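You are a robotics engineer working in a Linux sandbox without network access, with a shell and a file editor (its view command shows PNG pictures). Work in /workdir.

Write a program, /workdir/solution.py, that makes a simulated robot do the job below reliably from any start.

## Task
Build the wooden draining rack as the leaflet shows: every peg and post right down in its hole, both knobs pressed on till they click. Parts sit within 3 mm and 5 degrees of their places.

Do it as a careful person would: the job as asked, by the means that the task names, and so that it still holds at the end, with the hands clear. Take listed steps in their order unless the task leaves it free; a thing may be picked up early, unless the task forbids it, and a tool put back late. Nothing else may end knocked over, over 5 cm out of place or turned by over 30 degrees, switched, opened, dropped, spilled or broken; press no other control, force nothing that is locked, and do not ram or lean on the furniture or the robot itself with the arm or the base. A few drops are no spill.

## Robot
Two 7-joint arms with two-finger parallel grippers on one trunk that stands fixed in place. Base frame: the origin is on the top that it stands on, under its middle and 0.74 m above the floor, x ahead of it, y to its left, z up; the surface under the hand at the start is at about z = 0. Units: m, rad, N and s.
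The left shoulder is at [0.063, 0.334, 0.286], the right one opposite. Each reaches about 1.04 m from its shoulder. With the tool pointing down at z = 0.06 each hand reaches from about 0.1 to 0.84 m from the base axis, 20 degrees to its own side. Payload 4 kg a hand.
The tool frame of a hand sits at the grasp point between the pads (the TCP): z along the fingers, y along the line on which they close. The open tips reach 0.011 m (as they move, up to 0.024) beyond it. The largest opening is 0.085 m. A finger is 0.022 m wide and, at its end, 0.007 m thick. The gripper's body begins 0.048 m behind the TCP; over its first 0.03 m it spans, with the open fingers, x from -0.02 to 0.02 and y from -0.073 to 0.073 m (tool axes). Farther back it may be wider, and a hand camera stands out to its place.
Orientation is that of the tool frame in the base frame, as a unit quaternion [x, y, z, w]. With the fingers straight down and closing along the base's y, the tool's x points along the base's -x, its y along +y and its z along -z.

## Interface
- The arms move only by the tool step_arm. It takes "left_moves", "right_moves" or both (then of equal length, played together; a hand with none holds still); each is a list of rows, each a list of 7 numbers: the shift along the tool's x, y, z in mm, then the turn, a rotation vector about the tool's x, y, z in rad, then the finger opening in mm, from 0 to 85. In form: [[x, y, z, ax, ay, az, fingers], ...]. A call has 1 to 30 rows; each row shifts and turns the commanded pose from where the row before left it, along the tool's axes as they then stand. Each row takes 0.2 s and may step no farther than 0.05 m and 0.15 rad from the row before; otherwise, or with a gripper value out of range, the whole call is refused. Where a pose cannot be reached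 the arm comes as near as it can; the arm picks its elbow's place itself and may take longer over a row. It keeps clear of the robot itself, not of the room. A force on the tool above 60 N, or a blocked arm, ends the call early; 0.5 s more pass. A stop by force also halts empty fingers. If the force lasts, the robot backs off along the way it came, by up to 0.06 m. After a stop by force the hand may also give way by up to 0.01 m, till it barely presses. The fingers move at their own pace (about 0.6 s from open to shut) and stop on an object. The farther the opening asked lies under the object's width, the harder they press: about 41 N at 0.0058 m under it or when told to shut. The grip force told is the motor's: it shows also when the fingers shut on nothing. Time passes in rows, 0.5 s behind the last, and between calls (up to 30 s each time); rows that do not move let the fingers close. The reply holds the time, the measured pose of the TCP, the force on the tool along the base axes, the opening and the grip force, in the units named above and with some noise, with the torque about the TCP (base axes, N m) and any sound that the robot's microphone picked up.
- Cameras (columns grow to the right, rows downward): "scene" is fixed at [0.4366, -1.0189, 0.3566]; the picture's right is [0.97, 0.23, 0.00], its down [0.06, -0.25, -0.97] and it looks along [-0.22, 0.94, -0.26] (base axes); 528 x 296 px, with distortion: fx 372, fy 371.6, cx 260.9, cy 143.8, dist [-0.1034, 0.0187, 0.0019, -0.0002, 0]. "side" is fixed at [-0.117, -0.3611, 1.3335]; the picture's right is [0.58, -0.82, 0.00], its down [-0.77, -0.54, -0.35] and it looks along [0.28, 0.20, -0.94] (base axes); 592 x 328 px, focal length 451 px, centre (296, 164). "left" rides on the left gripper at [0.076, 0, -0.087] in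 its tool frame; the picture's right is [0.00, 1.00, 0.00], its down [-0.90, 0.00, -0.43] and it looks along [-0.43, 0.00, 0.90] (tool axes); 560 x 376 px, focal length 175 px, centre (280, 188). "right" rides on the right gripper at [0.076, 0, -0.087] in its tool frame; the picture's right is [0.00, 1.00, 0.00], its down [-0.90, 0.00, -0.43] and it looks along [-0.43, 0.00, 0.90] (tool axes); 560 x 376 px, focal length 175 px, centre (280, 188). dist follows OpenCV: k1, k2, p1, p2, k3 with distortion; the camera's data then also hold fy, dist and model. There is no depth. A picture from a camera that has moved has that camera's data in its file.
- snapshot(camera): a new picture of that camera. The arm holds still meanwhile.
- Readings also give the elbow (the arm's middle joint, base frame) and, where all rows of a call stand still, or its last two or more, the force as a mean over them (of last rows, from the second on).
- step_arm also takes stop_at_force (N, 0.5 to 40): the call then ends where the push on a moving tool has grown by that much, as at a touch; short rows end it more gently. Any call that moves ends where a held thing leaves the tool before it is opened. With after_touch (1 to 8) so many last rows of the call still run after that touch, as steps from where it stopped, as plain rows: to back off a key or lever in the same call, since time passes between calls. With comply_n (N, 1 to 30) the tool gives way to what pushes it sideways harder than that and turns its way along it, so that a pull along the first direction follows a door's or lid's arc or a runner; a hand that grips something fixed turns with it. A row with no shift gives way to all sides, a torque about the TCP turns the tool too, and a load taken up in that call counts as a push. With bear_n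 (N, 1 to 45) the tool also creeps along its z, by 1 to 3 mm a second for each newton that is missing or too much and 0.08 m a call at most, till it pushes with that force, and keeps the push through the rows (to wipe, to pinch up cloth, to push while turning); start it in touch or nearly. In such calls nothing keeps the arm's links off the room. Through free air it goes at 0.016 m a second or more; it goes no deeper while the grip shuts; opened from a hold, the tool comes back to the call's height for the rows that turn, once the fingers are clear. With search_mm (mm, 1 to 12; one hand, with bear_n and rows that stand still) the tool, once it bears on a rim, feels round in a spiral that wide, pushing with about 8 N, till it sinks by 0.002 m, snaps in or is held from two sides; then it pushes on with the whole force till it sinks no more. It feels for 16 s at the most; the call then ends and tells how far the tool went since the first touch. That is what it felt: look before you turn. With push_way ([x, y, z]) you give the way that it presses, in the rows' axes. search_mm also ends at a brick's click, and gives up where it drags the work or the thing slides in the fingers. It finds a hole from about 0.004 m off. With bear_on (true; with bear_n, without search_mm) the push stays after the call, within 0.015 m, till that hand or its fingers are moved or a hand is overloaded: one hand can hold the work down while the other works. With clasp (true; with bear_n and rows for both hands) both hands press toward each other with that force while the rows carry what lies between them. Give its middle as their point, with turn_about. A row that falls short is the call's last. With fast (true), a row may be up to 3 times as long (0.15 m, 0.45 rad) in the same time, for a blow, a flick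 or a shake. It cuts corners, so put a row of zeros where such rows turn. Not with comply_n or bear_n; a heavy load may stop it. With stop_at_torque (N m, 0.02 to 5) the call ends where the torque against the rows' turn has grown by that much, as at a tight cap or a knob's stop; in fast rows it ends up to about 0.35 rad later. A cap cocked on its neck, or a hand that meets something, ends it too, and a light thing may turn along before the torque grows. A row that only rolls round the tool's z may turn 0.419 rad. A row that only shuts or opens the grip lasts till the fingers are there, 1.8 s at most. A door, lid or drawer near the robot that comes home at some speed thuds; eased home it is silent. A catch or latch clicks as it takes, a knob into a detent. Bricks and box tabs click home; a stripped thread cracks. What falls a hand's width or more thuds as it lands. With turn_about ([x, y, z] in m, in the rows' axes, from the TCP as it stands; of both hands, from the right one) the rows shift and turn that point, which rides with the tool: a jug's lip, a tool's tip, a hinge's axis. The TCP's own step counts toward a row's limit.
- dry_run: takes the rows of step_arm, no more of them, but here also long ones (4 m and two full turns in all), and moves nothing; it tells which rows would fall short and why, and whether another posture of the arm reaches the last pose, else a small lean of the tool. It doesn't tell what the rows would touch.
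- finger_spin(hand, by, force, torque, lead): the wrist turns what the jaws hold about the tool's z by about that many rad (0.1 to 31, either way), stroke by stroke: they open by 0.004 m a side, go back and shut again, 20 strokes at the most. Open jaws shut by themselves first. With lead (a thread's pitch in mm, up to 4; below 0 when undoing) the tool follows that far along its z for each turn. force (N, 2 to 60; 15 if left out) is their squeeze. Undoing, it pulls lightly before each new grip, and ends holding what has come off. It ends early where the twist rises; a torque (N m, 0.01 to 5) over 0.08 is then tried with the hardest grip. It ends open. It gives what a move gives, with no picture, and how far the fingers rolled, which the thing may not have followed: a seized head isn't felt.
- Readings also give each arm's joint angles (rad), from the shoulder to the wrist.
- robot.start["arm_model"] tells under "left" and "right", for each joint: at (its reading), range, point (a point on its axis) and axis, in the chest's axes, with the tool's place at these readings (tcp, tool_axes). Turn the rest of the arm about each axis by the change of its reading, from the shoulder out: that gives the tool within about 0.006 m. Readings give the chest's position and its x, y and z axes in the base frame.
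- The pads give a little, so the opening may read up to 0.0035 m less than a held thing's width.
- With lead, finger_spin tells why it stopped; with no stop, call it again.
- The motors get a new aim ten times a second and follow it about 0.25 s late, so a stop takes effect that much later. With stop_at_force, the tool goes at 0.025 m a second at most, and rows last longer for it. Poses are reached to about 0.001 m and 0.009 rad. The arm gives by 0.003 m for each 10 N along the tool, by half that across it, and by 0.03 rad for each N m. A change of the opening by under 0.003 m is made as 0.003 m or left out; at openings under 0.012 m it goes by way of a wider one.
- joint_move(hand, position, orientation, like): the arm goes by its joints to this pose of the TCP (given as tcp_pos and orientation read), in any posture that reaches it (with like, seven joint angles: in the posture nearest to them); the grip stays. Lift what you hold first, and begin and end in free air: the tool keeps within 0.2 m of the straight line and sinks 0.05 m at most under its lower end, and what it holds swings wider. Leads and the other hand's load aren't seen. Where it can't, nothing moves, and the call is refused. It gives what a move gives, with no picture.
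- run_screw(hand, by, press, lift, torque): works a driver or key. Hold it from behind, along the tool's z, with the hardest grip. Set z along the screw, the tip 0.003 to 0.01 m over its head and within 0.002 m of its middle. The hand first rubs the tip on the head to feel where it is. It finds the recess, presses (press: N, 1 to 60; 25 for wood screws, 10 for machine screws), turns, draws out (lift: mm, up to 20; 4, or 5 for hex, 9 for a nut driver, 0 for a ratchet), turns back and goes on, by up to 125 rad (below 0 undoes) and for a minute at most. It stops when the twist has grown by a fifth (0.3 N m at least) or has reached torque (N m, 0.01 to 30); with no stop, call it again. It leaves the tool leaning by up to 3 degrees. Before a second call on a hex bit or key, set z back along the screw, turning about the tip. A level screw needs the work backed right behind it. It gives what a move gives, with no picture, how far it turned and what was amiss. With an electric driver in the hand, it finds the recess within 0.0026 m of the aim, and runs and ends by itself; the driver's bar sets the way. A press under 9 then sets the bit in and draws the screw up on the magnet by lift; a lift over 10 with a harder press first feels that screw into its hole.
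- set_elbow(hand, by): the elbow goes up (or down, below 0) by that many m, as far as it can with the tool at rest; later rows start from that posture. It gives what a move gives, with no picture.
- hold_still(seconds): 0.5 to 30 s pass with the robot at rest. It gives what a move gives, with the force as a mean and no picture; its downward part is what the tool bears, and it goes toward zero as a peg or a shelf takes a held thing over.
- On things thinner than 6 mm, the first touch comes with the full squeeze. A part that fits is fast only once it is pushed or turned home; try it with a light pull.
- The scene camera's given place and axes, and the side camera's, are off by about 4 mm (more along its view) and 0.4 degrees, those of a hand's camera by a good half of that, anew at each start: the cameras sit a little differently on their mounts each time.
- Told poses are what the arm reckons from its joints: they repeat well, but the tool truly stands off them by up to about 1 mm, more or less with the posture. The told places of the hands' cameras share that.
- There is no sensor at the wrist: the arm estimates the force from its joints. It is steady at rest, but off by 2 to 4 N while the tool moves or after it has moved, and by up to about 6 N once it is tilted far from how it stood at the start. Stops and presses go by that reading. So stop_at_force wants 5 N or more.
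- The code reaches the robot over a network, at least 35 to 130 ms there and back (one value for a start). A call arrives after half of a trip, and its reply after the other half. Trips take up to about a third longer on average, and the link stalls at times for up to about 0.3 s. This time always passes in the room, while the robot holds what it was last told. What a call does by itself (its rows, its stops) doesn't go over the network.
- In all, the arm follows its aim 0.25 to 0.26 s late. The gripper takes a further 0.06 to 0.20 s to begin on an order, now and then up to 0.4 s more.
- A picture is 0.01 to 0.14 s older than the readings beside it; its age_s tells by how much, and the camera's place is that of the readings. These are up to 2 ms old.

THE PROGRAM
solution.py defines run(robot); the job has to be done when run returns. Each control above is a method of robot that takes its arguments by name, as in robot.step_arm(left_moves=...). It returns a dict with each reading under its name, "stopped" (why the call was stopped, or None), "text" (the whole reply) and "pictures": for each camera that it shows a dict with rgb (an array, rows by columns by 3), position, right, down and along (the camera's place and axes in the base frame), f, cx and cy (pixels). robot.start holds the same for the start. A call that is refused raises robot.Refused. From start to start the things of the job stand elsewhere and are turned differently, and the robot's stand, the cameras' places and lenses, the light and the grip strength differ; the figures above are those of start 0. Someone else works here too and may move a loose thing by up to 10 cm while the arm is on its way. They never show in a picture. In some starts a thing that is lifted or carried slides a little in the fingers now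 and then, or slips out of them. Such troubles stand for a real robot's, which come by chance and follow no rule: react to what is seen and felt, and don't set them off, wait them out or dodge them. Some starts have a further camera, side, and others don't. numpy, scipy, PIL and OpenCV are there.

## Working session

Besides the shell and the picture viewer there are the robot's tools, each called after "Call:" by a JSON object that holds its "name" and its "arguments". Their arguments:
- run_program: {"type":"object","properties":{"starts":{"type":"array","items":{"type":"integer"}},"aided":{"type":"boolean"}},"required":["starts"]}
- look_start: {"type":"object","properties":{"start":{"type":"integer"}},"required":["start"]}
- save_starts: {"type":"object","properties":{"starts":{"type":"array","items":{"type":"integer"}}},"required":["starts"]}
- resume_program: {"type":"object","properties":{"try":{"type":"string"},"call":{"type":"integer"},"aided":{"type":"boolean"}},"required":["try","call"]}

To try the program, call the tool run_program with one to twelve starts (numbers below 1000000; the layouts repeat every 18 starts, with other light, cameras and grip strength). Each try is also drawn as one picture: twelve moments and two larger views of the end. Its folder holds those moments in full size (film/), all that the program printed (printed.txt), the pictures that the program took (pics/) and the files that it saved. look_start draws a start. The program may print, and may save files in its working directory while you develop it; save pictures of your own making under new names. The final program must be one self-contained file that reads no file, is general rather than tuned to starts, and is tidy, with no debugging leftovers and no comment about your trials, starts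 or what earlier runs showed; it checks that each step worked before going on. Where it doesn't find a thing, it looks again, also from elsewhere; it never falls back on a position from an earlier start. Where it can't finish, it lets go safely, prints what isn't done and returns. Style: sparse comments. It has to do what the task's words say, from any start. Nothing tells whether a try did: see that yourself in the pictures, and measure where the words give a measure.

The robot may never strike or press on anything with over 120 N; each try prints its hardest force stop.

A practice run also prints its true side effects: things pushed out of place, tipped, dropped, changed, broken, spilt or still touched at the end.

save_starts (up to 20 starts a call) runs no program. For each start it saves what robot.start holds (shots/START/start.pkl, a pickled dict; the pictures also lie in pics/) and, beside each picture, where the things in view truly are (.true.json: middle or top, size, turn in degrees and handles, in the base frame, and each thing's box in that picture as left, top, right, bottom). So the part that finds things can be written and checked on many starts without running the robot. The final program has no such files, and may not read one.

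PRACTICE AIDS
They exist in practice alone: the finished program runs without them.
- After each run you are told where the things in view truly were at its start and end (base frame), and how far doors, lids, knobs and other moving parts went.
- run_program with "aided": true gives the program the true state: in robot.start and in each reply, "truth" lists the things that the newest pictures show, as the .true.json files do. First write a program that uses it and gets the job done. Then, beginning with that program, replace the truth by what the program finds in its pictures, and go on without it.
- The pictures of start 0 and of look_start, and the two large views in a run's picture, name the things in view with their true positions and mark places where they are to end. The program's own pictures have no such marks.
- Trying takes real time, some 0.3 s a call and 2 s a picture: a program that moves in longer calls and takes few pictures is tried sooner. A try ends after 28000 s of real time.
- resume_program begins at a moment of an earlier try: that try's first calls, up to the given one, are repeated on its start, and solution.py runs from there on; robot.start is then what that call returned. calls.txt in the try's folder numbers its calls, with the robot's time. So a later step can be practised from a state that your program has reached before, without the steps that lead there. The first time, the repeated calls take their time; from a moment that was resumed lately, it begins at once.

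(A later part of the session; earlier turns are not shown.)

```bash
cd /workdir && wc -l src/*.py dbg.py && cat src/a_geom.py
```

```text
  186 src/a_geom.py
  324 src/b_vision.py
  228 src/c_arm.py
  157 src/d_bench.py
  299 src/e_job.py
   32 dbg.py
 1226 total
"""Builds the wooden draining rack: posts, rail, knobs, two rows of pegs, pot."""
import copy
import functools
import itertools

import cv2
import numpy as np
from scipy import ndimage
from scipy.optimize import least_squares
from scipy.spatial import ConvexHull
from scipy.spatial.transform import Rotation

# Parts, in metres. A pose on the table is (x, y, yaw).
BASE = (0.300, 0.144, 0.030)
HOLDER = (0.220, 0.084, 0.024)
RAIL = (0.292, 0.024, 0.014)
POST_HOLES = [(-0.128, 0.052), (0.128, 0.052)]
PEG_HOLES = [(u, v) for v in (0.012, -0.046) for u in (-0.115, -0.075, -0.035, 0.005)]
POT_HOLE = (0.085, -0.020)
BORES = ([(*h, 0.0082) for h in POST_HOLES] + [(*h, 0.0063) for h in PEG_HOLES]
         + [(*POT_HOLE, 0.0284)])
RAIL_BORES = [(-0.128, 0.0, 0.006), (0.128, 0.0, 0.006)]
SOCKETS = [(u, v) for u in (0.09, 0.045, 0.0, -0.045, -0.09) for v in (-0.0225, 0.0225)]
SOCKET_BORES = [(u, v, 0.0087 if u > 0.08 else 0.0067) for u, v in SOCKETS]
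SOCKET_FLOOR, HOLE_FLOOR = 0.008, 0.010
SHOULDER = 0.135
RAIL_LEVEL = HOLE_FLOOR + SHOULDER

CAMERA = np.array([0.076, 0.0, -0.087])
UP = np.array([0.0, 0.0, 1.0])


def wrap(a):
    return (a + np.pi) % (2 * np.pi) - np.pi


def heading(a):
    return np.stack([np.cos(a), np.sin(a)], -1)


def turn(v, a):
    v = np.asarray(v, float)
    c, s = np.cos(a), np.sin(a)
    return np.stack([c * v[..., 0] - s * v[..., 1], s * v[..., 0] + c * v[..., 1]], -1)


def place(pose, uv):
    return turn(uv, pose[2]) + np.asarray(pose[:2])


def lift(xy, z):
    xy = np.asarray(xy, float)[..., :2]
    return np.concatenate([xy, np.broadcast_to(z, xy.shape[:-1])[..., None]], -1)


def norm(v):
    return np.linalg.norm(v, axis=-1)


def frame(psi, tilt=0.0):
    """Tool axes: the camera's side faces psi, and the hand leans to that side by tilt."""
    c, s, ct, st = np.cos(psi), np.sin(psi), np.cos(tilt), np.sin(tilt)
    return np.array([[c * ct, s, -c * st], [s * ct, -c, -s * st], [-st, 0.0, -ct]])


def pointing(psi, tilt):
    return -lift(heading(psi) * np.sin(tilt)[..., None], np.cos(tilt))


def spin(yaw):
    return Rotation.from_rotvec(yaw * UP).as_matrix()


def step(x, lo, hi):
    return np.clip((x - lo) / (hi - lo), 0, 1)


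def box(x, y, z):
    return np.array(list(itertools.product(x, y, z)), float)


def slab(size):
    return box((-size[0] / 2, size[0] / 2), (-size[1] / 2, size[1] / 2), (0, size[2]))


def lathe(*profile, at=(0, 0)):
    """The corners of a round solid, from (radius, height) pairs."""
    ring = heading(np.arange(24) * np.pi / 12)
    return np.vstack([lift(at + radius * ring, z) for radius, z in profile])


def finger_reach(gap):
    return 0.024 - 0.057 * (1 - np.sqrt(1 - ((gap / 2 - 0.0057) / 0.057) ** 2))


def gripper_solids(gap):
    """Convex pieces of the hand in the tool frame: pads, links, palm, then the rest."""
    h, tip = gap / 2, finger_reach(gap)
    knuckle = -0.070 - 0.26 * gap
    pads, links = [], []
    for s in (-1, 1):
        pads.append(box((-0.011, 0.011), (s * h, s * (h + 0.008)), (tip - 0.042, tip)))
        joint = box((-0.02, 0.02), (s * h, s * (h + 0.016)), (tip - 0.055, tip - 0.042))
        links.append(np.vstack([joint, box((-0.02, 0.02), (s * 0.006, s * 0.02), (-0.08,))]))
        joint = box((-0.015, 0.015), (s * h, s * (h + 0.029)), (tip - 0.055, tip - 0.042))
        links.append(np.vstack([joint, box((-0.015, 0.015), (s * 0.045, s * 0.067), (knuckle,))]))
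    palm = np.vstack([box((-0.02, 0.02), (-0.022, 0.022), (-0.048,)),
                      box((-0.02, 0.02), (-0.043, 0.043), (-0.08, -0.1))])
    rest = [lathe((0.039, -0.095), (0.039, -0.16)), lathe((0.046, -0.16), (0.046, -0.34)),
            box((-0.057, -0.02), (-0.018, 0.018), (-0.08, -0.125)),
            box((0.062, 0.099), (-0.014, 0.014), (-0.083, -0.118)),
            box((0.03, 0.083), (-0.047, 0.047), (-0.135, -0.18))]
    return pads + links + [palm] + rest


def skin(solids, spacing=0.004):
    """Points all over the faces of convex solids."""
    points = []
    for solid in solids:
        for corners in solid[ConvexHull(solid).simplices]:
            n = int(norm(corners - np.roll(corners, 1, 0)).max() / spacing) + 1
            i, j = np.triu_indices(n + 1)
            points.append(np.stack([i, j - i, n - j], 1) / n @ corners)
    return np.vstack(points)


def underside(points, cell=0.005):
    """The lowest of the points over each small patch of ground."""
    points = points[np.argsort(points[:, 2])]
    return points[np.unique(np.floor(points[:, :2] / cell) @ (1, 4096), return_index=True)[1]]


@functools.lru_cache(None)
def gripper_skin(gap):
    return skin(gripper_solids(gap))


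@functools.lru_cache(None)
def gripper_underside(gap, tilt):
    return underside(gripper_skin(gap) @ frame(0.0, tilt).T)


class Kind:
    """A sort of part: its convex pieces, and the height at which it meets the pads."""

    def __init__(self, name, solids, grip=0.0, pinch=0.0):
        self.name, self.solids, self.grip, self.pinch = name, solids, grip, pinch
        self.width = 2 * max(s[:, 1].max() for s in solids)
        self.height = max(s[:, 2].max() for s in solids)
        self.opening = round(self.width + 0.018, 3)


BOARD = Kind('base', [slab(BASE)])
BLOCK = Kind('holder', [slab(HOLDER)])
BAR = Kind('rail', [slab(RAIL)], 0.007, 0.0195)
PEG = Kind('peg', [lathe((0.005, 0), (0.006, 0.001), (0.006, 0.094), (0.005, 0.095))], 0.084, 0.006)
POST = Kind('post', [lathe((0.007, 0), (0.008, 0.001), (0.008, SHOULDER)),
                     lathe((0.005, SHOULDER), (0.005, 0.160), (0.004, 0.161))], 0.118, 0.004)
KNOB = Kind('knob', [lathe((0.0095, 0), (0.0113, 0.003), (0.012, 0.012), (0.011, 0.017), (0.009, 0.021),
                           (0.006, 0.0238), (0.002, 0.025))], 0.013, 0.0175)
POT = Kind('pot', [lathe((0.0275, 0), (0.0275, 0.095))], 0.075, 0.004)


class Part:
    """A thing's pose: the middle of its foot and its axes. Riders go where it goes."""

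    def __init__(self, kind, origin=(0, 0, 0), yaw=0.0):
        self.kind, self.origin, self.axes = kind, np.array(origin, float), spin(yaw)
        self.riders = []

    def at(self, points):
        return np.asarray(points) @ self.axes.T + self.origin

    def solids(self):
        return [self.at(s) for s in self.kind.solids]

    @property
    def pose(self):
        return np.r_[self.origin[:2], np.arctan2(self.axes[1, 0], self.axes[0, 0])]

    def put(self, pose):
        """Moves it level to the pose, and tells how far its corners went."""
        before, origin, swing = self.solids()[0], self.origin, spin(pose[2] - self.pose[2])
        for p in self.riders + [self]:
            p.origin, p.axes = swing @ (p.origin - origin) + lift(pose, origin[2]), swing @ p.axes
        return norm(self.solids()[0] - before).max()
```

```bash
cd /workdir && cat src/b_vision.py
```

```text
# ---------------------------------------------------------------- seeing

class View:
    """A hand camera's picture, its colours taken relative to the table's."""

    def __init__(self, picture, gap, mount):
        self.f = picture['f']
        self.centre = np.array([picture['cx'], picture['cy']], float)
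        self.told = np.asarray(picture['position'], float)
        u, _, vt = np.linalg.svd(np.stack([picture[k] for k in ('right', 'down', 'along')], 1))
        self.told_axes = u @ vt
        self.remount(mount)
        c, s = np.cos(0.446), np.sin(0.446)
        self.tool_axes = self.told_axes @ np.array([[0, 1, 0], [-c, 0, -s], [-s, 0, c]])
        self.tool = self.told - self.tool_axes @ CAMERA
        rgb = np.asarray(picture['rgb'], np.float32)[..., :3]
        self.free = np.ones(rgb.shape[:2], np.float32)
        self.free[int(self.centre[1] + 0.72 * self.f):] = 0
        fingers = [s @ self.tool_axes.T + self.tool for s in gripper_solids(gap)[:8]]
        self.between = self.free * ~self.silhouette(fingers, 1)
        self.free[self.silhouette(fingers, 7)] = 0
        log = np.log(cv2.GaussianBlur(rgb, (0, 0), 0.8) + 6)
        lab = np.stack([log.mean(2), log[..., 0] - log[..., 1], log[..., 1] - log[..., 2]], -1)
        pixels = lab[self.free > 0][::7]
        pixels = pixels[(pixels[:, 1] > 0.05) & (pixels[:, 1] < 0.45)]
        table = np.array([4.9, 0.23, 0.38])
        if len(pixels) > 100:
            pixels = pixels[pixels[:, 2] > np.percentile(pixels[:, 2], 90) - 0.08]
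            table = np.median(pixels[pixels[:, 0] >= np.percentile(pixels[:, 0], 30)], 0)
        light, red, yellow = np.moveaxis((lab - table).astype(np.float32), -1, 0)
        self.light, self.red, self.yellow = light, red, yellow
        self.shade = light + 1.5 * yellow
        self.grey = cv2.GaussianBlur(rgb @ np.float32([0.45, 0.55, 0]), (0, 0), 0.6)
        paint = np.exp(table[0] + np.array([[2, 1], [-1, 1], [-1, -2]]) @ table[1:] / 3)
        tones = cv2.GaussianBlur(rgb, (0, 0), 0.6) / np.float32(paint)
        self.gold, self.jade = tones @ np.float32([-0.3, 1, -0.35]), tones @ np.float32([-0.75, 1, 0])
        self.teal = step(-red, 0.33, 0.55)
        self.wood = step(red - yellow - 0.1 * light, 0.1, 0.2) * step(red, -0.17, -0.1) * step(-light, 0, 0.15)
        self.slate = (step(-red, 0.1, 0.17) * step(-yellow, 0.2, 0.28) * step(-light, 0.1, 0.3)
                      * step(light, -1.3, -1.05) * (1 - self.teal))
        self.table = (step(yellow - 0.12 * np.minimum(light, 0), -0.16, -0.1) * step(red, -0.16, -0.11)
                      * step(yellow - red, -0.14, -0.1) * step(-yellow, -0.28, -0.2) * step(light, -1.0, -0.8))

    def remount(self, mount):
        self.pos = self.told + self.told_axes @ mount[:3]
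        self.axes = self.told_axes @ Rotation.from_rotvec(mount[3:]).as_matrix()

    def project(self, points):
        d = (np.asarray(points) - self.pos) @ self.axes
        return np.clip(self.centre - 0.5 + self.f * d[..., :2] / np.maximum(d[..., 2:], 0.004), -9e3, 9e3)

    def ray(self, uv):
        return lift((np.asarray(uv) + 0.5 - self.centre) / self.f, 1.0) @ self.axes.T

    def back(self, uv, z):
        d = self.ray(uv)
        return self.pos + d * ((z - self.pos[2]) / d[..., 2])[..., None]

    def silhouette(self, solids, grow=0):
        mask = np.zeros(self.free.shape, np.uint8)
        for s in solids:
            hull = cv2.convexHull(np.round(self.project(s) * 8).astype(np.int32))
            cv2.fillConvexPoly(mask, hull, 1, shift=3)
        return cv2.dilate(mask, np.ones((2 * grow + 1,) * 2, np.uint8)) > 0

    def without(self, parts, grow=2):
        """The same view with these parts left out."""
        view = copy.copy(self)
        solids = [s for p in parts for s in p.solids() if ((s - self.pos) @ self.axes[:, 2]).min() > 0.005]
        view.free = self.free * ~self.silhouette(solids, grow)
        return view

    def close_up(self):
        """The same view, right up to the fingers."""
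        view = copy.copy(self)
        view.free = self.between
        return view

    def pick(self, image, uv, order=1):
        values = ndimage.map_coordinates(image, uv.reshape(-1, 2).T[::-1], order=order, mode='nearest')
        return values.reshape(uv.shape[:-1])

    def sample(self, image, points):
        return self.pick(image, self.project(points))

    def sees(self, points):
        uv = self.project(points)
        inside = np.all((uv > 1) & (uv < np.array(self.free.shape[::-1]) - 2), -1)
        return inside & (self.pick(self.free, uv, 0) > 0.5)

    def edges(self, image, points, normals, reach):
        uv = self.project(points)
        along = self.project(points + 0.001 * normals) - uv
        found, rise = self.rises(image, uv, along / np.maximum(norm(along), 1e-9)[:, None], reach)
        return found, rise * self.sees(points)

    def rises(self, image, uv, along, reach):
        """Pixels near these where the image rises most in the given ways, and by how much."""
        t = np.arange(-reach - 0.5, reach + 0.6, 0.25)
        line = self.pick(image, uv[:, None] + t[:, None] * along[:, None])
        rise = ndimage.gaussian_filter1d(line, 2.0, axis=1, order=1, mode='nearest') * 4
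        k = np.clip(rise.argmax(1), 1, len(t) - 2)
        a, b, c = (rise[np.arange(len(k)), k + i] for i in (-1, 0, 1))
        shift = t[k] + 0.125 * (a - c) / np.minimum(a - 2 * b + c, -1e-9)
        good = (abs(shift) < reach) & (b >= a) & (b >= c)
        return uv + np.where(good, shift, 0)[:, None] * along, np.where(good, np.maximum(b, 0), 0)


class Shape:
    """Edge points of a flat part in its own frame; normals point from dark to light."""

    def __init__(self, size, bores=(), outline=1.0, level=0.0):
        self.level, self.top = level, level + size[2]
        uv, normal, group = [], [], []
        for axis, s in itertools.product((0, 1), (-1, 1)):
            n = np.eye(2)[axis] * s
            run = np.linspace(-1, 1, int(size[1 - axis] / 0.008) + 4) * (size[1 - axis] / 2 - 0.004)
            uv.append(n * size[axis] / 2 + run[:, None] * np.eye(2)[1 - axis])
            normal.append(np.tile(n, (len(run), 1)))
            group += [-1] * len(run)
        for i, (u, v, r) in enumerate(bores):
            n = heading(np.linspace(0, 2 * np.pi, 20 if r < 0.02 else 40, endpoint=False))
            uv.append((u, v) + r * n)
            normal.append(n)
            group += [i] * len(n)
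        self.uv, self.normal, self.group = np.vstack(uv), np.vstack(normal), np.array(group)
        self.weight = np.where(self.group < 0, outline, 1.0)

    def points(self, view, pose):
        xy, n = place(pose, self.uv), turn(self.normal, pose[2])
        side_seen = (self.group < 0) & (((view.pos[:2] - xy) * n).sum(1) > 0)
        return lift(xy, np.where(side_seen, self.level, self.top)), lift(n, 0.0)

    def search(self, view, pose, reach, swing):
        """The best pose within reach and swing, with the share of its edges that shows."""
        p, n = self.points(view, pose)
        gy, gx = np.gradient(cv2.GaussianBlur(view.shade, (0, 0), 0.9))
        gx, gy = gx * view.free, gy * view.free
        d = view.project(p + 0.001 * n) - view.project(p)
        d /= norm(d)[:, None]
        line = np.arange(-reach, reach + 1e-6, 0.0015)
        shifts = lift(np.stack(np.meshgrid(line, line), -1).reshape(-1, 1, 2), 0.0)
        best = (-np.inf, pose)
        for a in np.arange(-swing, swing + 1e-6, 0.012):
            q = lift(turn(p[:, :2] - pose[:2], a) + pose[:2], p[:, 2]) + shifts
            uv = np.round(view.project(q)).astype(int)
            u, v = np.clip(uv[..., 0], 0, gx.shape[1] - 1), np.clip(uv[..., 1], 0, gx.shape[0] - 1)
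            rise = (gx[v, u] * d[:, 0] + gy[v, u] * d[:, 1]) * (u == uv[..., 0]) * (v == uv[..., 1])
            score = np.tanh(rise / 0.1).sum(1)
            k = score.argmax()
            if score[k] > best[0]:
                best = (score[k], np.asarray(pose) + [*shifts[k, 0, :2], a])
        return best[1]

    def measure(self, view, pose, reach=2.0):
        p, n = self.points(view, pose)
        uv, rise = view.edges(view.grey, p, n, reach)
        contrast = rise / (view.pick(view.grey, uv) + 10)
        pixel = norm(p - view.pos) / view.f
        return uv, p[:, 2], step(contrast, 0.025, 0.12) * self.weight, pixel

    def misfit(self, view, pose, seen):
        uv, z, _, pixel = seen
        off = view.back(uv, z)[:, :2] - place(pose, self.uv)
        return (off * turn(self.normal, pose[2])).sum(1) / pixel

    def fit(self, views, pose, reach=0.006, swing=0.036, weight=1.0):
        """Refined pose, and the share of the edges in view that agree with it."""
        if reach:
            pose = self.search(views[-1], np.asarray(pose, float), reach, swing)
        start, bias = np.array(pose, float), np.zeros(2)
        kind = (self.group >= 0).astype(int)
        for width in (2.5, 1.5):
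            seen = [self.measure(v, pose, width) for v in views]

            def cost(x):
                parts = [(self.misfit(v, x[:3], s) - x[3:][kind]) * s[2] * weight for v, s in zip(views, seen)]
                return np.concatenate(parts + [(x[:3] - start) * (30, 30, 4), x[3:] * 2])
            x = least_squares(cost, np.r_[pose, bias], loss='cauchy', f_scale=0.3,
                              x_scale=[1e-3, 1e-3, 1e-2, 1, 1]).x
            pose, bias = x[:3], x[3:]
        shown = np.concatenate([v.sees(self.points(v, pose)[0]) for v in views])
        agree = np.concatenate([(abs(self.misfit(v, pose, s) - bias[kind]) < 0.8) & (s[2] > 0.1 * self.weight)
                                for v, s in zip(views, seen)])
        return pose, agree.sum() / max(shown.sum(), 0.3 * len(self.uv))


BASE_SHAPE = Shape(BASE, BORES, 0.35)
SHAPES = {BOARD: BASE_SHAPE, BLOCK: Shape(HOLDER, SOCKET_BORES, 0.7), BAR: Shape(RAIL, RAIL_BORES, 0.6)}


def calibrate(views, pose, mount):
    """The camera's error on its mount, from views of the base at several turns of the hand."""
    seen = []
    for v in views:
        own, _ = BASE_SHAPE.fit([v], pose, 0.012, 0.036)
        x = np.r_[mount, own]
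        for width in (4.0, 2.5, 1.5):
            s = BASE_SHAPE.measure(v, x[6:], width)

            def single(y):
                v.remount(y[:6])
                return np.r_[BASE_SHAPE.misfit(v, y[6:], s) * s[2], (y[:6] - mount) * 60]
            x = least_squares(single, x, loss='cauchy', f_scale=0.3 * width, x_scale=1e-3).x
            v.remount(x[:6])
        seen.append(BASE_SHAPE.measure(v, x[6:], 1.5))
    kind = (BASE_SHAPE.group >= 0).astype(int)

    def cost(y):
        parts = [y[:3] * 100, y[3:6] * 80]
        for v, s in zip(views, seen):
            v.remount(y[:6])
            parts.append((BASE_SHAPE.misfit(v, y[6:9], s) - y[9:][kind]) * s[2])
        return np.concatenate(parts)
    y = np.r_[mount, pose, 0, 0]
    for loss, scale in (('soft_l1', 1.0), ('cauchy', 0.35)):
        y = least_squares(cost, y, loss=loss, f_scale=scale, x_scale=[1e-3] * 9 + [1, 1]).x
    left = cost(y)[6:]
    return y[:6], y[6:9], np.sqrt(np.mean(np.minimum(left[left != 0] ** 2, 1)))


def outline(view, solid):
    """Pixels along a convex solid's outline, their outward normals and the points there."""
    uv = view.project(solid)
    order = cv2.convexHull(uv.astype(np.float32), returnPoints=False)[:, 0]
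    order = np.r_[order, order[0]]
    length = np.r_[0, np.cumsum(norm(np.diff(uv[order], axis=0)))]
    s = np.linspace(0, length[-1], int(min(length[-1], 400)), endpoint=False)
    i = np.searchsorted(length, s, 'right') - 1
    t = ((s - length[i]) / (length[i + 1] - length[i]))[:, None]
    a, b = order[i], order[i + 1]
    d = uv[b] - uv[a]
    normal = np.stack([d[:, 1], -d[:, 0]], 1) / norm(d)[:, None]
    normal *= np.sign(((uv[a] - uv.mean(0)) * normal).sum(1))[:, None]
    depth = (solid - view.pos) @ view.axes[:, 2]
    w = t * depth[a, None] / (t * depth[a, None] + (1 - t) * depth[b, None])
    return uv[a] + t * d, normal, solid[a] + w * (solid[b] - solid[a])


def match(view, image, uv, normal, reach, contrast):
    """The shift in pixels that lays an outline on the edge of a bright thing, and the share that agrees."""
    gy, gx = np.gradient(cv2.GaussianBlur(image, (0, 0), 0.8))
    line = np.arange(-reach, reach + 0.1, 0.5 if reach < 12 else 1.0)
    shifts = np.stack(np.meshgrid(line, line), -1).reshape(-1, 2)
    q = uv + shifts[:, None]
    fall = -(view.pick(gx, q) * normal[:, 0] + view.pick(gy, q) * normal[:, 1]) * view.pick(view.free, q, 0)
    share = 1 / (abs(normal) @ abs(normal).sum(0))
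    score = np.tanh(fall / contrast) @ share / share.sum() - 0.1 * (norm(shifts) / reach) ** 2
    x = np.r_[shifts[score.argmax()], 0.0]
    rows = np.c_[normal, np.ones(len(uv))]
    for width in (2.0, 1.5):
        found, rise = view.rises(-image, uv + x[:2], normal, width)
        weight = step(rise, 0.3 * contrast, contrast) * view.pick(view.free, found, 0)
        off = ((found - uv) * normal).sum(1)
        for _ in range(5):
            w = weight / (1 + ((off - rows @ x) / 0.4) ** 2)
            x += np.linalg.solve(rows.T @ (rows * w[:, None]) + np.diag([0.2, 0.2, 3.0]),
                                 rows.T @ (w * (off - rows @ x)) - [0, 0, 3.0 * x[2]])
    agree = (abs(off - rows @ x) < 0.8) & (weight > 0.2)
    shown = view.pick(view.free, uv + x[:2], 0) > 0
    return x[:2], (agree @ share) / max(shown @ share, 0.5 * share.sum())


class Sheet:
    """A grid over the table."""

    def __init__(self, cell, x=(-0.15, 0.72), y=(-0.8, 0.75)):
        self.cell, self.origin = cell, np.array([x[0], y[0]])
        self.xy = np.stack(np.meshgrid(np.arange(*x, cell), np.arange(*y, cell), indexing='ij'), -1)
        self.shape = self.xy.shape[:2]

    def index(self, xy):
        ij = np.round((np.asarray(xy)[..., :2] - self.origin) / self.cell).astype(int)
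        return np.clip(ij[..., 0], 0, self.shape[0] - 1), np.clip(ij[..., 1], 0, self.shape[1] - 1)

    def mosaic(self, views, layer, z):
        points = lift(self.xy, z)
        total, weight = np.zeros(self.shape), np.full(self.shape, 1e-3)
        for v in views:
            w = v.sees(points) * ((v.pos[2] - z) / norm(points - v.pos)) ** 4
            total += w * v.sample(getattr(v, layer), points)
            weight += w
        return (total / weight).astype(np.float32)

    def offsets(self, reach):
        n = int(reach / self.cell) + 1
        return np.stack(np.mgrid[-n:n + 1, -n:n + 1], -1) * self.cell

    def disc(self, radius):
        return (norm(self.offsets(radius)) <= radius + 1e-6).astype(np.uint8)

    def spots(self, image, size, count):
        """Likely poses of a rectangle, or with one size a disc, that stands out from its surroundings."""
        offsets = self.offsets(norm(size[:2]) / 2 + 0.02)
        best, angle = np.full(self.shape, -9.0), np.zeros(self.shape)
        for a in np.arange(0, np.pi, 0.035) if len(size) > 1 else [0]:
            if len(size) > 1:
                out = (abs(turn(offsets, -a)) - np.array(size[:2]) / 2).max(-1)
            else:
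                out = norm(offsets) - size[0] / 2
            inner, ring = out < 0, (out > 0.003) & (out < 0.018)
            score = cv2.filter2D(image, -1, np.float32(inner / inner.sum() - ring / ring.sum()),
                                 borderType=cv2.BORDER_CONSTANT)
            angle[score > best] = a
            best = np.maximum(best, score)
        found = []
        for _ in range(count):
            ij = np.unravel_index(best.argmax(), best.shape)
            found.append((best[ij], np.r_[self.xy[ij], angle[ij]]))
            best[norm(self.xy - self.xy[ij]) < min(size[0], 0.05)] = -9
        return found

    def paint(self, solids):
        """The heights of these solids."""
        heights = np.zeros(self.shape, np.float32)
        for s in sorted(solids, key=lambda s: s[:, 2].max()):
            corners = np.round((s[:, :2] - self.origin)[:, ::-1] / self.cell * 8).astype(np.int32)
            cv2.fillConvexPoly(heights, cv2.convexHull(corners), float(s[:, 2].max()), shift=3)
        return heights


COARSE, FINE = Sheet(0.004), Sheet(0.002)
```

```bash
cd /workdir && cat src/c_arm.py
```

```text
# ---------------------------------------------------------------- moving

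class Trouble(Exception):
    """A step went wrong in a way that calls for a fresh look."""


class Arm:
    """One arm. A pose is (x, y, z, psi, tilt); psi is not wrapped, so it tells how the wrist is wound."""

    UPPER, FORE, HAND = 0.4208, 0.3143, 0.3095

    def __init__(self, robot, name):
        self.robot, self.name = robot, name
        self.side = 1 if name == 'left' else -1
        self.shoulder = lift(robot.start['arm_model'][name]['point'][0], 0.0) + robot.start['chest position']
        self.mount = np.zeros(6)
        self.load = self.hold = None
        self.opening = 0.085
        self.heard = ''
        self.unwind(robot.start)

    def unwind(self, reply):
        self.read(reply)
        near = self.bearing(self.pose) - self.side * reply[self.name + '_joint angles'][6]
        self.pose[3] = near + wrap(self.pose[3] - near)

    def read(self, reply, psi=0.0):
        self.tcp = np.array(reply[self.name + '_tcp_pos'], float)
        self.axes = Rotation.from_quat(reply[self.name + '_orientation']).as_matrix()
        self.gap = reply[self.name + '_finger_gap']
        self.force = np.array(reply[self.name + '_wrist_force'], float)
        self.heard += reply['text']
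        a = self.axes
        self.pose = np.r_[self.tcp, psi + wrap(np.arctan2(a[0, 1], -a[1, 1]) - psi), np.arctan2(-a[2, 0], -a[2, 2])]
        self.aim = self.tcp, self.axes
        if self.load:
            self.load.origin, self.load.axes = self.tcp + a @ self.hold[0], a @ self.hold[1]

    def carry(self, part):
        self.load = part
        if part:
            self.hold = self.axes.T @ (part.origin - self.tcp), self.axes.T @ part.axes

    def look(self):
        picture = self.robot.snapshot(camera=self.name)['pictures'][self.name]
        return View(picture, self.gap, self.mount)

    def wrist(self, pose):
        return pose[..., :3] - self.HAND * pointing(pose[..., 3], pose[..., 4]) - self.shoulder

    def bearing(self, pose):
        w = self.wrist(pose)
        return np.arctan2(w[..., 1], w[..., 0])

    def posture(self, pose):
        """With the elbow up: the span from shoulder to wrist, and the wrist's bend, skew and roll."""
        w, tool = self.wrist(pose), pointing(pose[..., 3], pose[..., 4])
        span = norm(w)[..., None]
        line = w / span
        across = UP - line * line[..., 2:]
        along = (self.UPPER ** 2 - self.FORE ** 2 + span ** 2) / (2 * span)
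        elbow = along * line + np.sqrt(np.maximum(self.UPPER ** 2 - along ** 2, 0)) * across / norm(across)[..., None]
        fore = (w - elbow) / self.FORE
        cosine = (fore * tool).sum(-1)
        out = fore - tool * cosine[..., None]
        skew = wrap(np.arctan2(out[..., 1], out[..., 0]) - self.bearing(pose))
        return span[..., 0], np.arccos(np.clip(cosine, -1, 1)), abs(skew), abs(pose[..., 3] - self.bearing(pose) - skew)

    def strain(self, pose):
        """How near a pose is to the arm's limits: 0 is easy, 100 out of reach."""
        span, bend, skew, roll = self.posture(pose)
        other = norm((self.wrist(pose) + self.shoulder * (0, 2, 0))[..., :2])
        soft = (3 * step(-span, -0.29, -0.25) + 3 * step(span, 0.64, 0.72) + 3 * step(roll, 2.3, 2.9)
                + 2 * step(skew, 0.5, 1.5) + 2 * step(-bend, -0.4, -0.1) + 3 * step(bend, 1.6, 2.0)
                + 8 * step(-other, -0.22, -0.1))
        return soft + 100 * ((span < 0.25) | (span > 0.722) | (roll > 2.9) | (bend > 2.0))

    def rows(self, path, opening):
        rows, (p, axes) = [], self.aim
        for pose in path:
            new = frame(*pose[3:])
            rows.append(np.r_[axes.T @ (pose[:3] - p) * 1000, Rotation.from_matrix(axes.T @ new).as_rotvec(),
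                              opening * 1000].tolist())
            p, axes = pose[:3], new
        return rows

    def can(self, path):
        """Asks the robot whether it can follow the path."""
        path = np.array([self.pose, *path])
        index, keep = np.arange(len(path)), [0, len(path) - 1]
        while len(keep) < 31:
            line = np.stack([np.interp(index, keep, c) for c in path[keep].T], 1)
            nearest = abs(path[:, None, 3] - path[keep, 3]) + 9 * (abs(index[:, None] - keep) > 12)
            off = norm((path - line) * (1, 1, 1, 0.1, 0.2)) + 0.02 * (nearest.min(1) > 0.5)
            if off.max() < 0.003:
                break
            keep = sorted(keep + [off.argmax()])
        try:
            reply = self.robot.dry_run(**{self.name + '_moves': self.rows(path[keep[1:]], self.opening)})
        except self.robot.Refused as e:
            note('refused', e)
            return False
        note('   dry', self.name, len(keep), reply['text'][:250])
        return 'fall short' not in reply['text']

    def send(self, rows, psi, **how):
        reply = self.robot.step_arm(**{self.name + '_moves': rows}, **how)
        self.read(reply, psi)
        note_move(self, reply, rows, how)
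        return reply

    def follow(self, path, opening=None, **how):
        """Goes through the poses, and tells whether it arrived."""
        self.opening = self.opening if opening is None else opening
        path = dense([self.pose, *path])
        for leg in np.array_split(path, -(-len(path) // 30)):
            reply = self.send(self.rows(leg, self.opening), leg[-1, 3], **how)
            if reply['stopped']:
                self.unwind(reply)
                return False
            if norm(self.tcp - leg[-1, :3]) > 0.008 or abs(self.pose[3:] - leg[-1, 3:]).max() > 0.04:
                self.unwind(reply)
                if 'out of reach' in reply['text']:
                    self.aim = leg[-1, :3], frame(*leg[-1, 3:])
                return False
        return True

    def swing(self, pose):
        """Goes to a pose high above the table by the joints, into the posture with the elbow up."""
        bearing = self.bearing(pose)
        like = [-bearing, 0.0, 0.0, 1.55, 0.0, 1.6, self.side * (bearing - pose[3])]
        try:
            self.unwind(self.robot.joint_move(hand=self.name, position=pose[:3].tolist(), like=like,
                                              orientation=Rotation.from_matrix(frame(*pose[3:])).as_quat().tolist()))
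        except self.robot.Refused as e:
            note('refused', e)
        note('swing', self.name, self.pose)
        return norm(self.tcp - pose[:3]) < 0.02

    def shift(self, by, pace=0.04, **how):
        """Moves straight without turning, and tells whether something stopped it."""
        n = int(norm(by) / pace) + 1
        row = [*(self.axes.T @ by * 1000 / n), 0.0, 0.0, 0.0, self.opening * 1000]
        return bool(self.send([row] * n, self.pose[3], **how)['stopped'])

    def grip(self, opening):
        self.opening = opening
        self.send([[0.0] * 6 + [opening * 1000]] * 2, self.pose[3])

    def press(self, force, rows=3, **how):
        """Bears straight down."""
        return self.send([[0.0] * 6 + [self.opening * 1000]] * rows, self.pose[3], bear_n=force,
                         push_way=(-self.axes[2]).tolist(), **how)


def dense(path):
    """The poses of a path, after its first, in steps that a row can take."""
    poses = []
    for a, b in zip(path, path[1:]):
        n = max(norm(b[:3] - a[:3]) / 0.04, norm(b[3:] - a[3:]) / 0.135)
        if n > 1e-4 or not poses:
            poses += list(np.linspace(a, b, int(n) + 2)[1:])
    return np.array(poses)


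def raised(pose, by):
    return pose + [0, 0, by, 0, 0]


def spread(points, poses):
    """Points given about the TCP at psi = 0, set at each of the poses."""
    xy = turn(points[:, :2], poses[:, 3:4]) + poses[:, None, :2]
    return np.concatenate([xy, points[:, 2:] + poses[:, None, 2:3]], -1)


class Relief:
    """The heights of all that stands in the way, widened by several margins; the widest assumes the worst."""

    MARGINS = {0.002: 30.0, 0.004: 4.0, 0.008: 1.5, 0.014: 0.7, 0.022: 0.3}

    def __init__(self, likely, worst):
        self.maps = {}
        for margin in self.MARGINS:
            wide = cv2.dilate(likely if margin < 0.02 else worst, FINE.disc(margin))
            self.maps[margin] = np.where(wide > 0, wide + margin, -1.0)

    def overlap(self, points, margin):
        return (self.maps[margin][FINE.index(points)] - points[..., 2]).max(-1)

    def crowding(self, points):
        cost = sum(weight * (self.overlap(points, margin) > 0) for margin, weight in self.MARGINS.items())
        inside = [(self.maps[margin][FINE.index(points)] > points[..., 2]).sum(-1) for margin in (0.002, 0.022)]
        return cost + inside[0] + 0.01 * inside[1]

    def route(self, arm, start, goal, opening, load, via):
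        """Up, round the shoulder over everything, and down. The load's points are in the tool frame."""
        ends = np.array([start, goal])
        knots = np.c_[norm(arm.wrist(ends)[:, :2]), arm.bearing(ends), ends[:, 3:]]
        if via:
            middle = knots[0] + np.array([[0.15], [0.85]]) * (knots[1] - knots[0])
            middle[:, 0], middle[:, 3] = via, 0
            knots = np.insert(knots, 1, middle, 0)
        counts = norm(np.diff(knots, axis=0) * (33, 33 * knots[:, 0].max(), 7.5, 7.5)).astype(int) + 2
        line = np.vstack([knots[:1]] + [np.linspace(a, b, n)[1:] for a, b, n in zip(knots, knots[1:], counts)])
        back = arm.shoulder + arm.HAND * pointing(line[:, 2], line[:, 3])
        poses = np.c_[back[:, :2] + line[:, :1] * heading(line[:, 1]), np.zeros(len(line)), line[:, 2:]]
        needed, lowest = [], []
        for pose in poses:
            points = np.vstack([gripper_underside(round(opening, 2), round(pose[4], 1)),
                                load @ frame(0.0, pose[4]).T])
            needed.append(self.overlap(spread(points, pose[None]), 0.022)[0])
            lowest.append(points[:, 2].min())
        levels = np.arange(0, 0.5, 0.01)
        span, bend, _, _ = arm.posture(poses[:, None] + levels[:, None] * np.eye(5)[2])
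        ceiling = (levels * ((span < 0.7) & (bend < 1.85))).max(1)
        floor = ((levels + 0.01) * (span < 0.255)).max(1)
        cruise = np.maximum(0.125 - np.array(lowest), ends[:, 2].max())
        z = np.max([ndimage.maximum_filter1d(needed, 3), np.minimum(cruise, ceiling), floor], 0)
        z[[0, -1]] = np.maximum(z[[0, -1]], ends[:, 2])
        poses[:, 2] = np.minimum(np.maximum.accumulate(z), np.maximum.accumulate(z[::-1])[::-1])
        return dense([start, *poses, goal])

    def routes(self, arm, start, goal, opening, load=np.zeros((0, 3))):
        """Several ways there, the easiest first."""
        paths = [self.route(arm, start, goal, opening, load, via) for via in (None, 0.42, 0.54, 0.32)]
        return sorted(paths, key=lambda p: arm.strain(p).max() + 0.1 * len(p) + 100 * (p[:, 2].max() > 0.47))
```

```bash
cd /workdir && cat src/d_bench.py
```

```text
# ---------------------------------------------------------------- knowing where things are

def pixel_move(view, point, shift):
    """The level move of a point that shifts it so in the picture."""
    return view.back(view.project(point) + shift, point[2]) - point


def trace(view, part, reach, low=-1.0, high=1.0):
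    """How far a round part's outline between two of its heights lies from where it is thought to be."""
    uv, normal, points = (np.vstack(x) for x in zip(*[outline(view, s) for s in part.solids()]))
    height = (points - part.origin) @ part.axes[:, 2]
    keep = (height >= low) & (height <= high)
    if keep.sum() < 6:
        return np.zeros(3), 0.0
    if part.kind is KNOB or (part.kind is POT and high > 0.05):
        image, contrast = -view.red, 0.1
    else:
        image = view.jade if part.kind is POT else view.gold
        inside = np.percentile(view.pick(image, uv[keep] - 3 * normal[keep]), 70)
        contrast = 0.15 * max(inside, 0.1)
    middle = points[keep].mean(0)
    pixels = max(reach * view.f / norm(middle - view.pos), 2.0)
    shift, agree = match(view, image, uv[keep], normal[keep], pixels, contrast)
    return pixel_move(view, middle, shift), agree


class Bench:
    """The parts, and the heights of whatever else stands on the table."""

    def __init__(self, arms):
        self.base, self.holder, self.rail, self.pot = Part(BOARD), Part(BLOCK), Part(BAR), Part(POT)
        self.knobs = [Part(KNOB), Part(KNOB)]
        self.rods = [Part(POST, (*uv, SOCKET_FLOOR)) for uv in SOCKETS[:2]]
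        self.rods += [Part(PEG, (*uv, SOCKET_FLOOR)) for uv in SOCKETS[2:]]
        self.holder.riders = list(self.rods)
        self.parts = [self.base, self.holder, self.rail, self.pot, *self.knobs, *self.rods]
        for part in (self.holder, self.pot):
            part.put((-1.0, 0.0, 0.0))
        self.columns = [lathe((0.05, 0), (0.05, 0.36), at=arm.shoulder[:2]) for arm in arms]
        self.columns += [lathe((0.042, 0), (0.042, 0.12)), box((-0.15, 0.02), (-0.02, 0.02), (0, 0.5))]
        self.clutter = np.full(FINE.shape, 0.28, np.float32)
        self.open = np.ones(COARSE.shape)

    def others(self, *skip):
        return [p for p in self.parts if p not in skip]

    def relief(self, *skip):
        known = FINE.paint(self.columns + [s for p in self.others(*skip) for s in p.solids()])
        inward = cv2.distanceTransform(np.uint8(self.clutter > 0), cv2.DIST_L2, 5) * FINE.cell
        return Relief(np.maximum(known, np.minimum(self.clutter, 0.02 + 1.7 * inward)), np.maximum(known, self.clutter))

    def clear_view(self, view, part):
        """The view without the things that may hide the part."""
        return view.without([p for p in self.others(part) if p.solids()[-1][:, 2].max() > 0.04])

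    def refit(self, views, part, reach):
        """A standing part's pose as the views show it, and the share of its edges that agree."""
        views = [self.clear_view(v, part) for v in views]
        if part.kind in SHAPES:
            return SHAPES[part.kind].fit(views, part.pose, reach, 6 * reach)
        move, agree = trace(views[-1], part, 1.5 * reach)
        return part.pose + move, agree

    def sight(self, view, part):
        """Corrects a standing part's place from one view, and tells whether it is there."""
        pose, agree = self.refit([view], part, 0.006)
        note('   sight', part.kind.name, (pose - part.pose) * 1000, agree)
        if agree > 0.5:
            part.put(pose)
        return agree > 0.5

    def find_flat(self, views, part):
        layer, z = ('slate', 0.02) if part is self.holder else ('wood', part.kind.height - 0.002)
        size = np.ptp(part.kind.solids[0], axis=0)
        former, best = part.pose, (0.0, part.pose)
        for score, pose in COARSE.spots(COARSE.mosaic(views, layer, z) * self.open, size, 3):
            near = sorted(views, key=lambda v: norm(v.pos - lift(pose, 0)) - v.sees(lift(pose, z)))[:2]
            pose[2] = former[2] + wrap(2 * (pose[2] - former[2])) / 2
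            for flip in [0, np.pi][:(score > 0.25) * (1 + (part is self.base))]:
                part.put(pose + [0, 0, flip])
                fitted, agree = self.refit(near[::-1], part, 0.009)
                note('   find', part.kind.name, score, fitted, agree)
                if agree + score > best[0] and agree > 0.3:
                    best = (agree + score, fitted)
        part.put(best[1])
        if part is self.holder and self.rods[0] in part.riders:
            self.face_holder(views)
        return best[0] > 0

    def face_holder(self, views):
        """Turns the holder so that the posts are at the end where tall edges show."""
        scores = []
        for _ in range(2):
            self.holder.put(self.holder.pose + [0, 0, np.pi])
            total = 0.0
            for view, post in itertools.product(views, self.rods[:2]):
                uv, normal, points = outline(view, post.solids()[0])
                keep = (points[:, 2] > 0.11) & view.sees(points)
                image = np.log(view.grey + 10)
                rises = [view.rises(s * image, uv[keep], normal[keep], 2.0)[1] for s in (-1, 1)]
                total += step(np.maximum(*rises), 0.02, 0.08).sum() - 0.4 * keep.sum()
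            scores.append(total)
        note('   face', scores)
        if scores[0] > scores[1]:
            self.holder.put(self.holder.pose + [0, 0, np.pi])

    def find_teal(self, views, part, known):
        views = [v.without(known, 3) for v in views]
        image = np.min([COARSE.mosaic(views, 'teal', z) for z in
                        ((0.015, 0.08) if part is self.pot else (0.013,))], 0)
        best = (0.0, None)
        for score, pose in COARSE.spots(image * self.open, (part.kind.width,), 2):
            if score < 0.15:
                continue
            trial = Part(part.kind, lift(pose, 0))
            near = sorted((v for v in views if v.sees(trial.origin)), key=lambda v: norm(v.pos - trial.origin))[:4]
            if not near:
                continue
            for reach in (0.4 * part.kind.width, 0.005):
                moves, agree = zip(*[trace(v, trial, reach) for v in near])
                trial.origin += np.average(moves, 0, np.array(agree) ** 4 + 1e-6)
            note('   find', part.kind.name, score, trial.origin, agree)
            if np.mean(agree) + score > best[0] and max(agree) > 0.6:
                best = (np.mean(agree) + score, trial.origin)
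        if best[1] is not None:
            part.origin, part.axes = best[1], np.eye(3)
        return best[1] is not None

    def find_all(self, views):
        """Finds the parts in the views, and returns the names of those that it misses."""
        table = np.uint8(COARSE.mosaic(views, 'table', 0.0) > 0.5)
        self.open = cv2.morphologyEx(table, cv2.MORPH_CLOSE, COARSE.disc(0.085))
        missed = [p for p in (self.base, self.holder, self.rail) if not self.find_flat(views, p)]
        known = []
        for part in (self.pot, *self.knobs):
            (known if self.find_teal(views, part, known) else missed).append(part)
        return [p.kind.name for p in missed]

    def map_clutter(self, views):
        """Whatever hides the table and is no part counts as high as no view sees the table through it."""
        def bare(xy, z):
            points = lift(xy, z)
            seen = np.array([v.sees(points) for v in views])
            return (seen & np.array([v.sample(v.table, points) > 0.6 for v in views])).sum(0), seen.sum(0)
        parts = cv2.dilate(COARSE.paint([s for p in self.parts for s in p.solids()]), COARSE.disc(0.012)) > 0
        free, seen = bare(COARSE.xy, 0.0)
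        covered = (free <= 0.25 * seen) & ~parts & (COARSE.xy[..., 0] > 0.12)
        covered = cv2.morphologyEx(np.uint8(covered), cv2.MORPH_OPEN, COARSE.disc(0.012)) > 0
        heights = np.zeros(COARSE.shape, np.float32)
        for z in np.arange(0.04, 0.29, 0.02):
            heights[covered] = z
            free, seen = bare(COARSE.xy[covered], z)
            covered[covered] = free <= (seen > 3)
        heights = np.where(heights > 0, cv2.morphologyEx(heights, cv2.MORPH_CLOSE, COARSE.disc(0.024)), 0)
        self.clutter = heights[COARSE.index(FINE.xy)]
```

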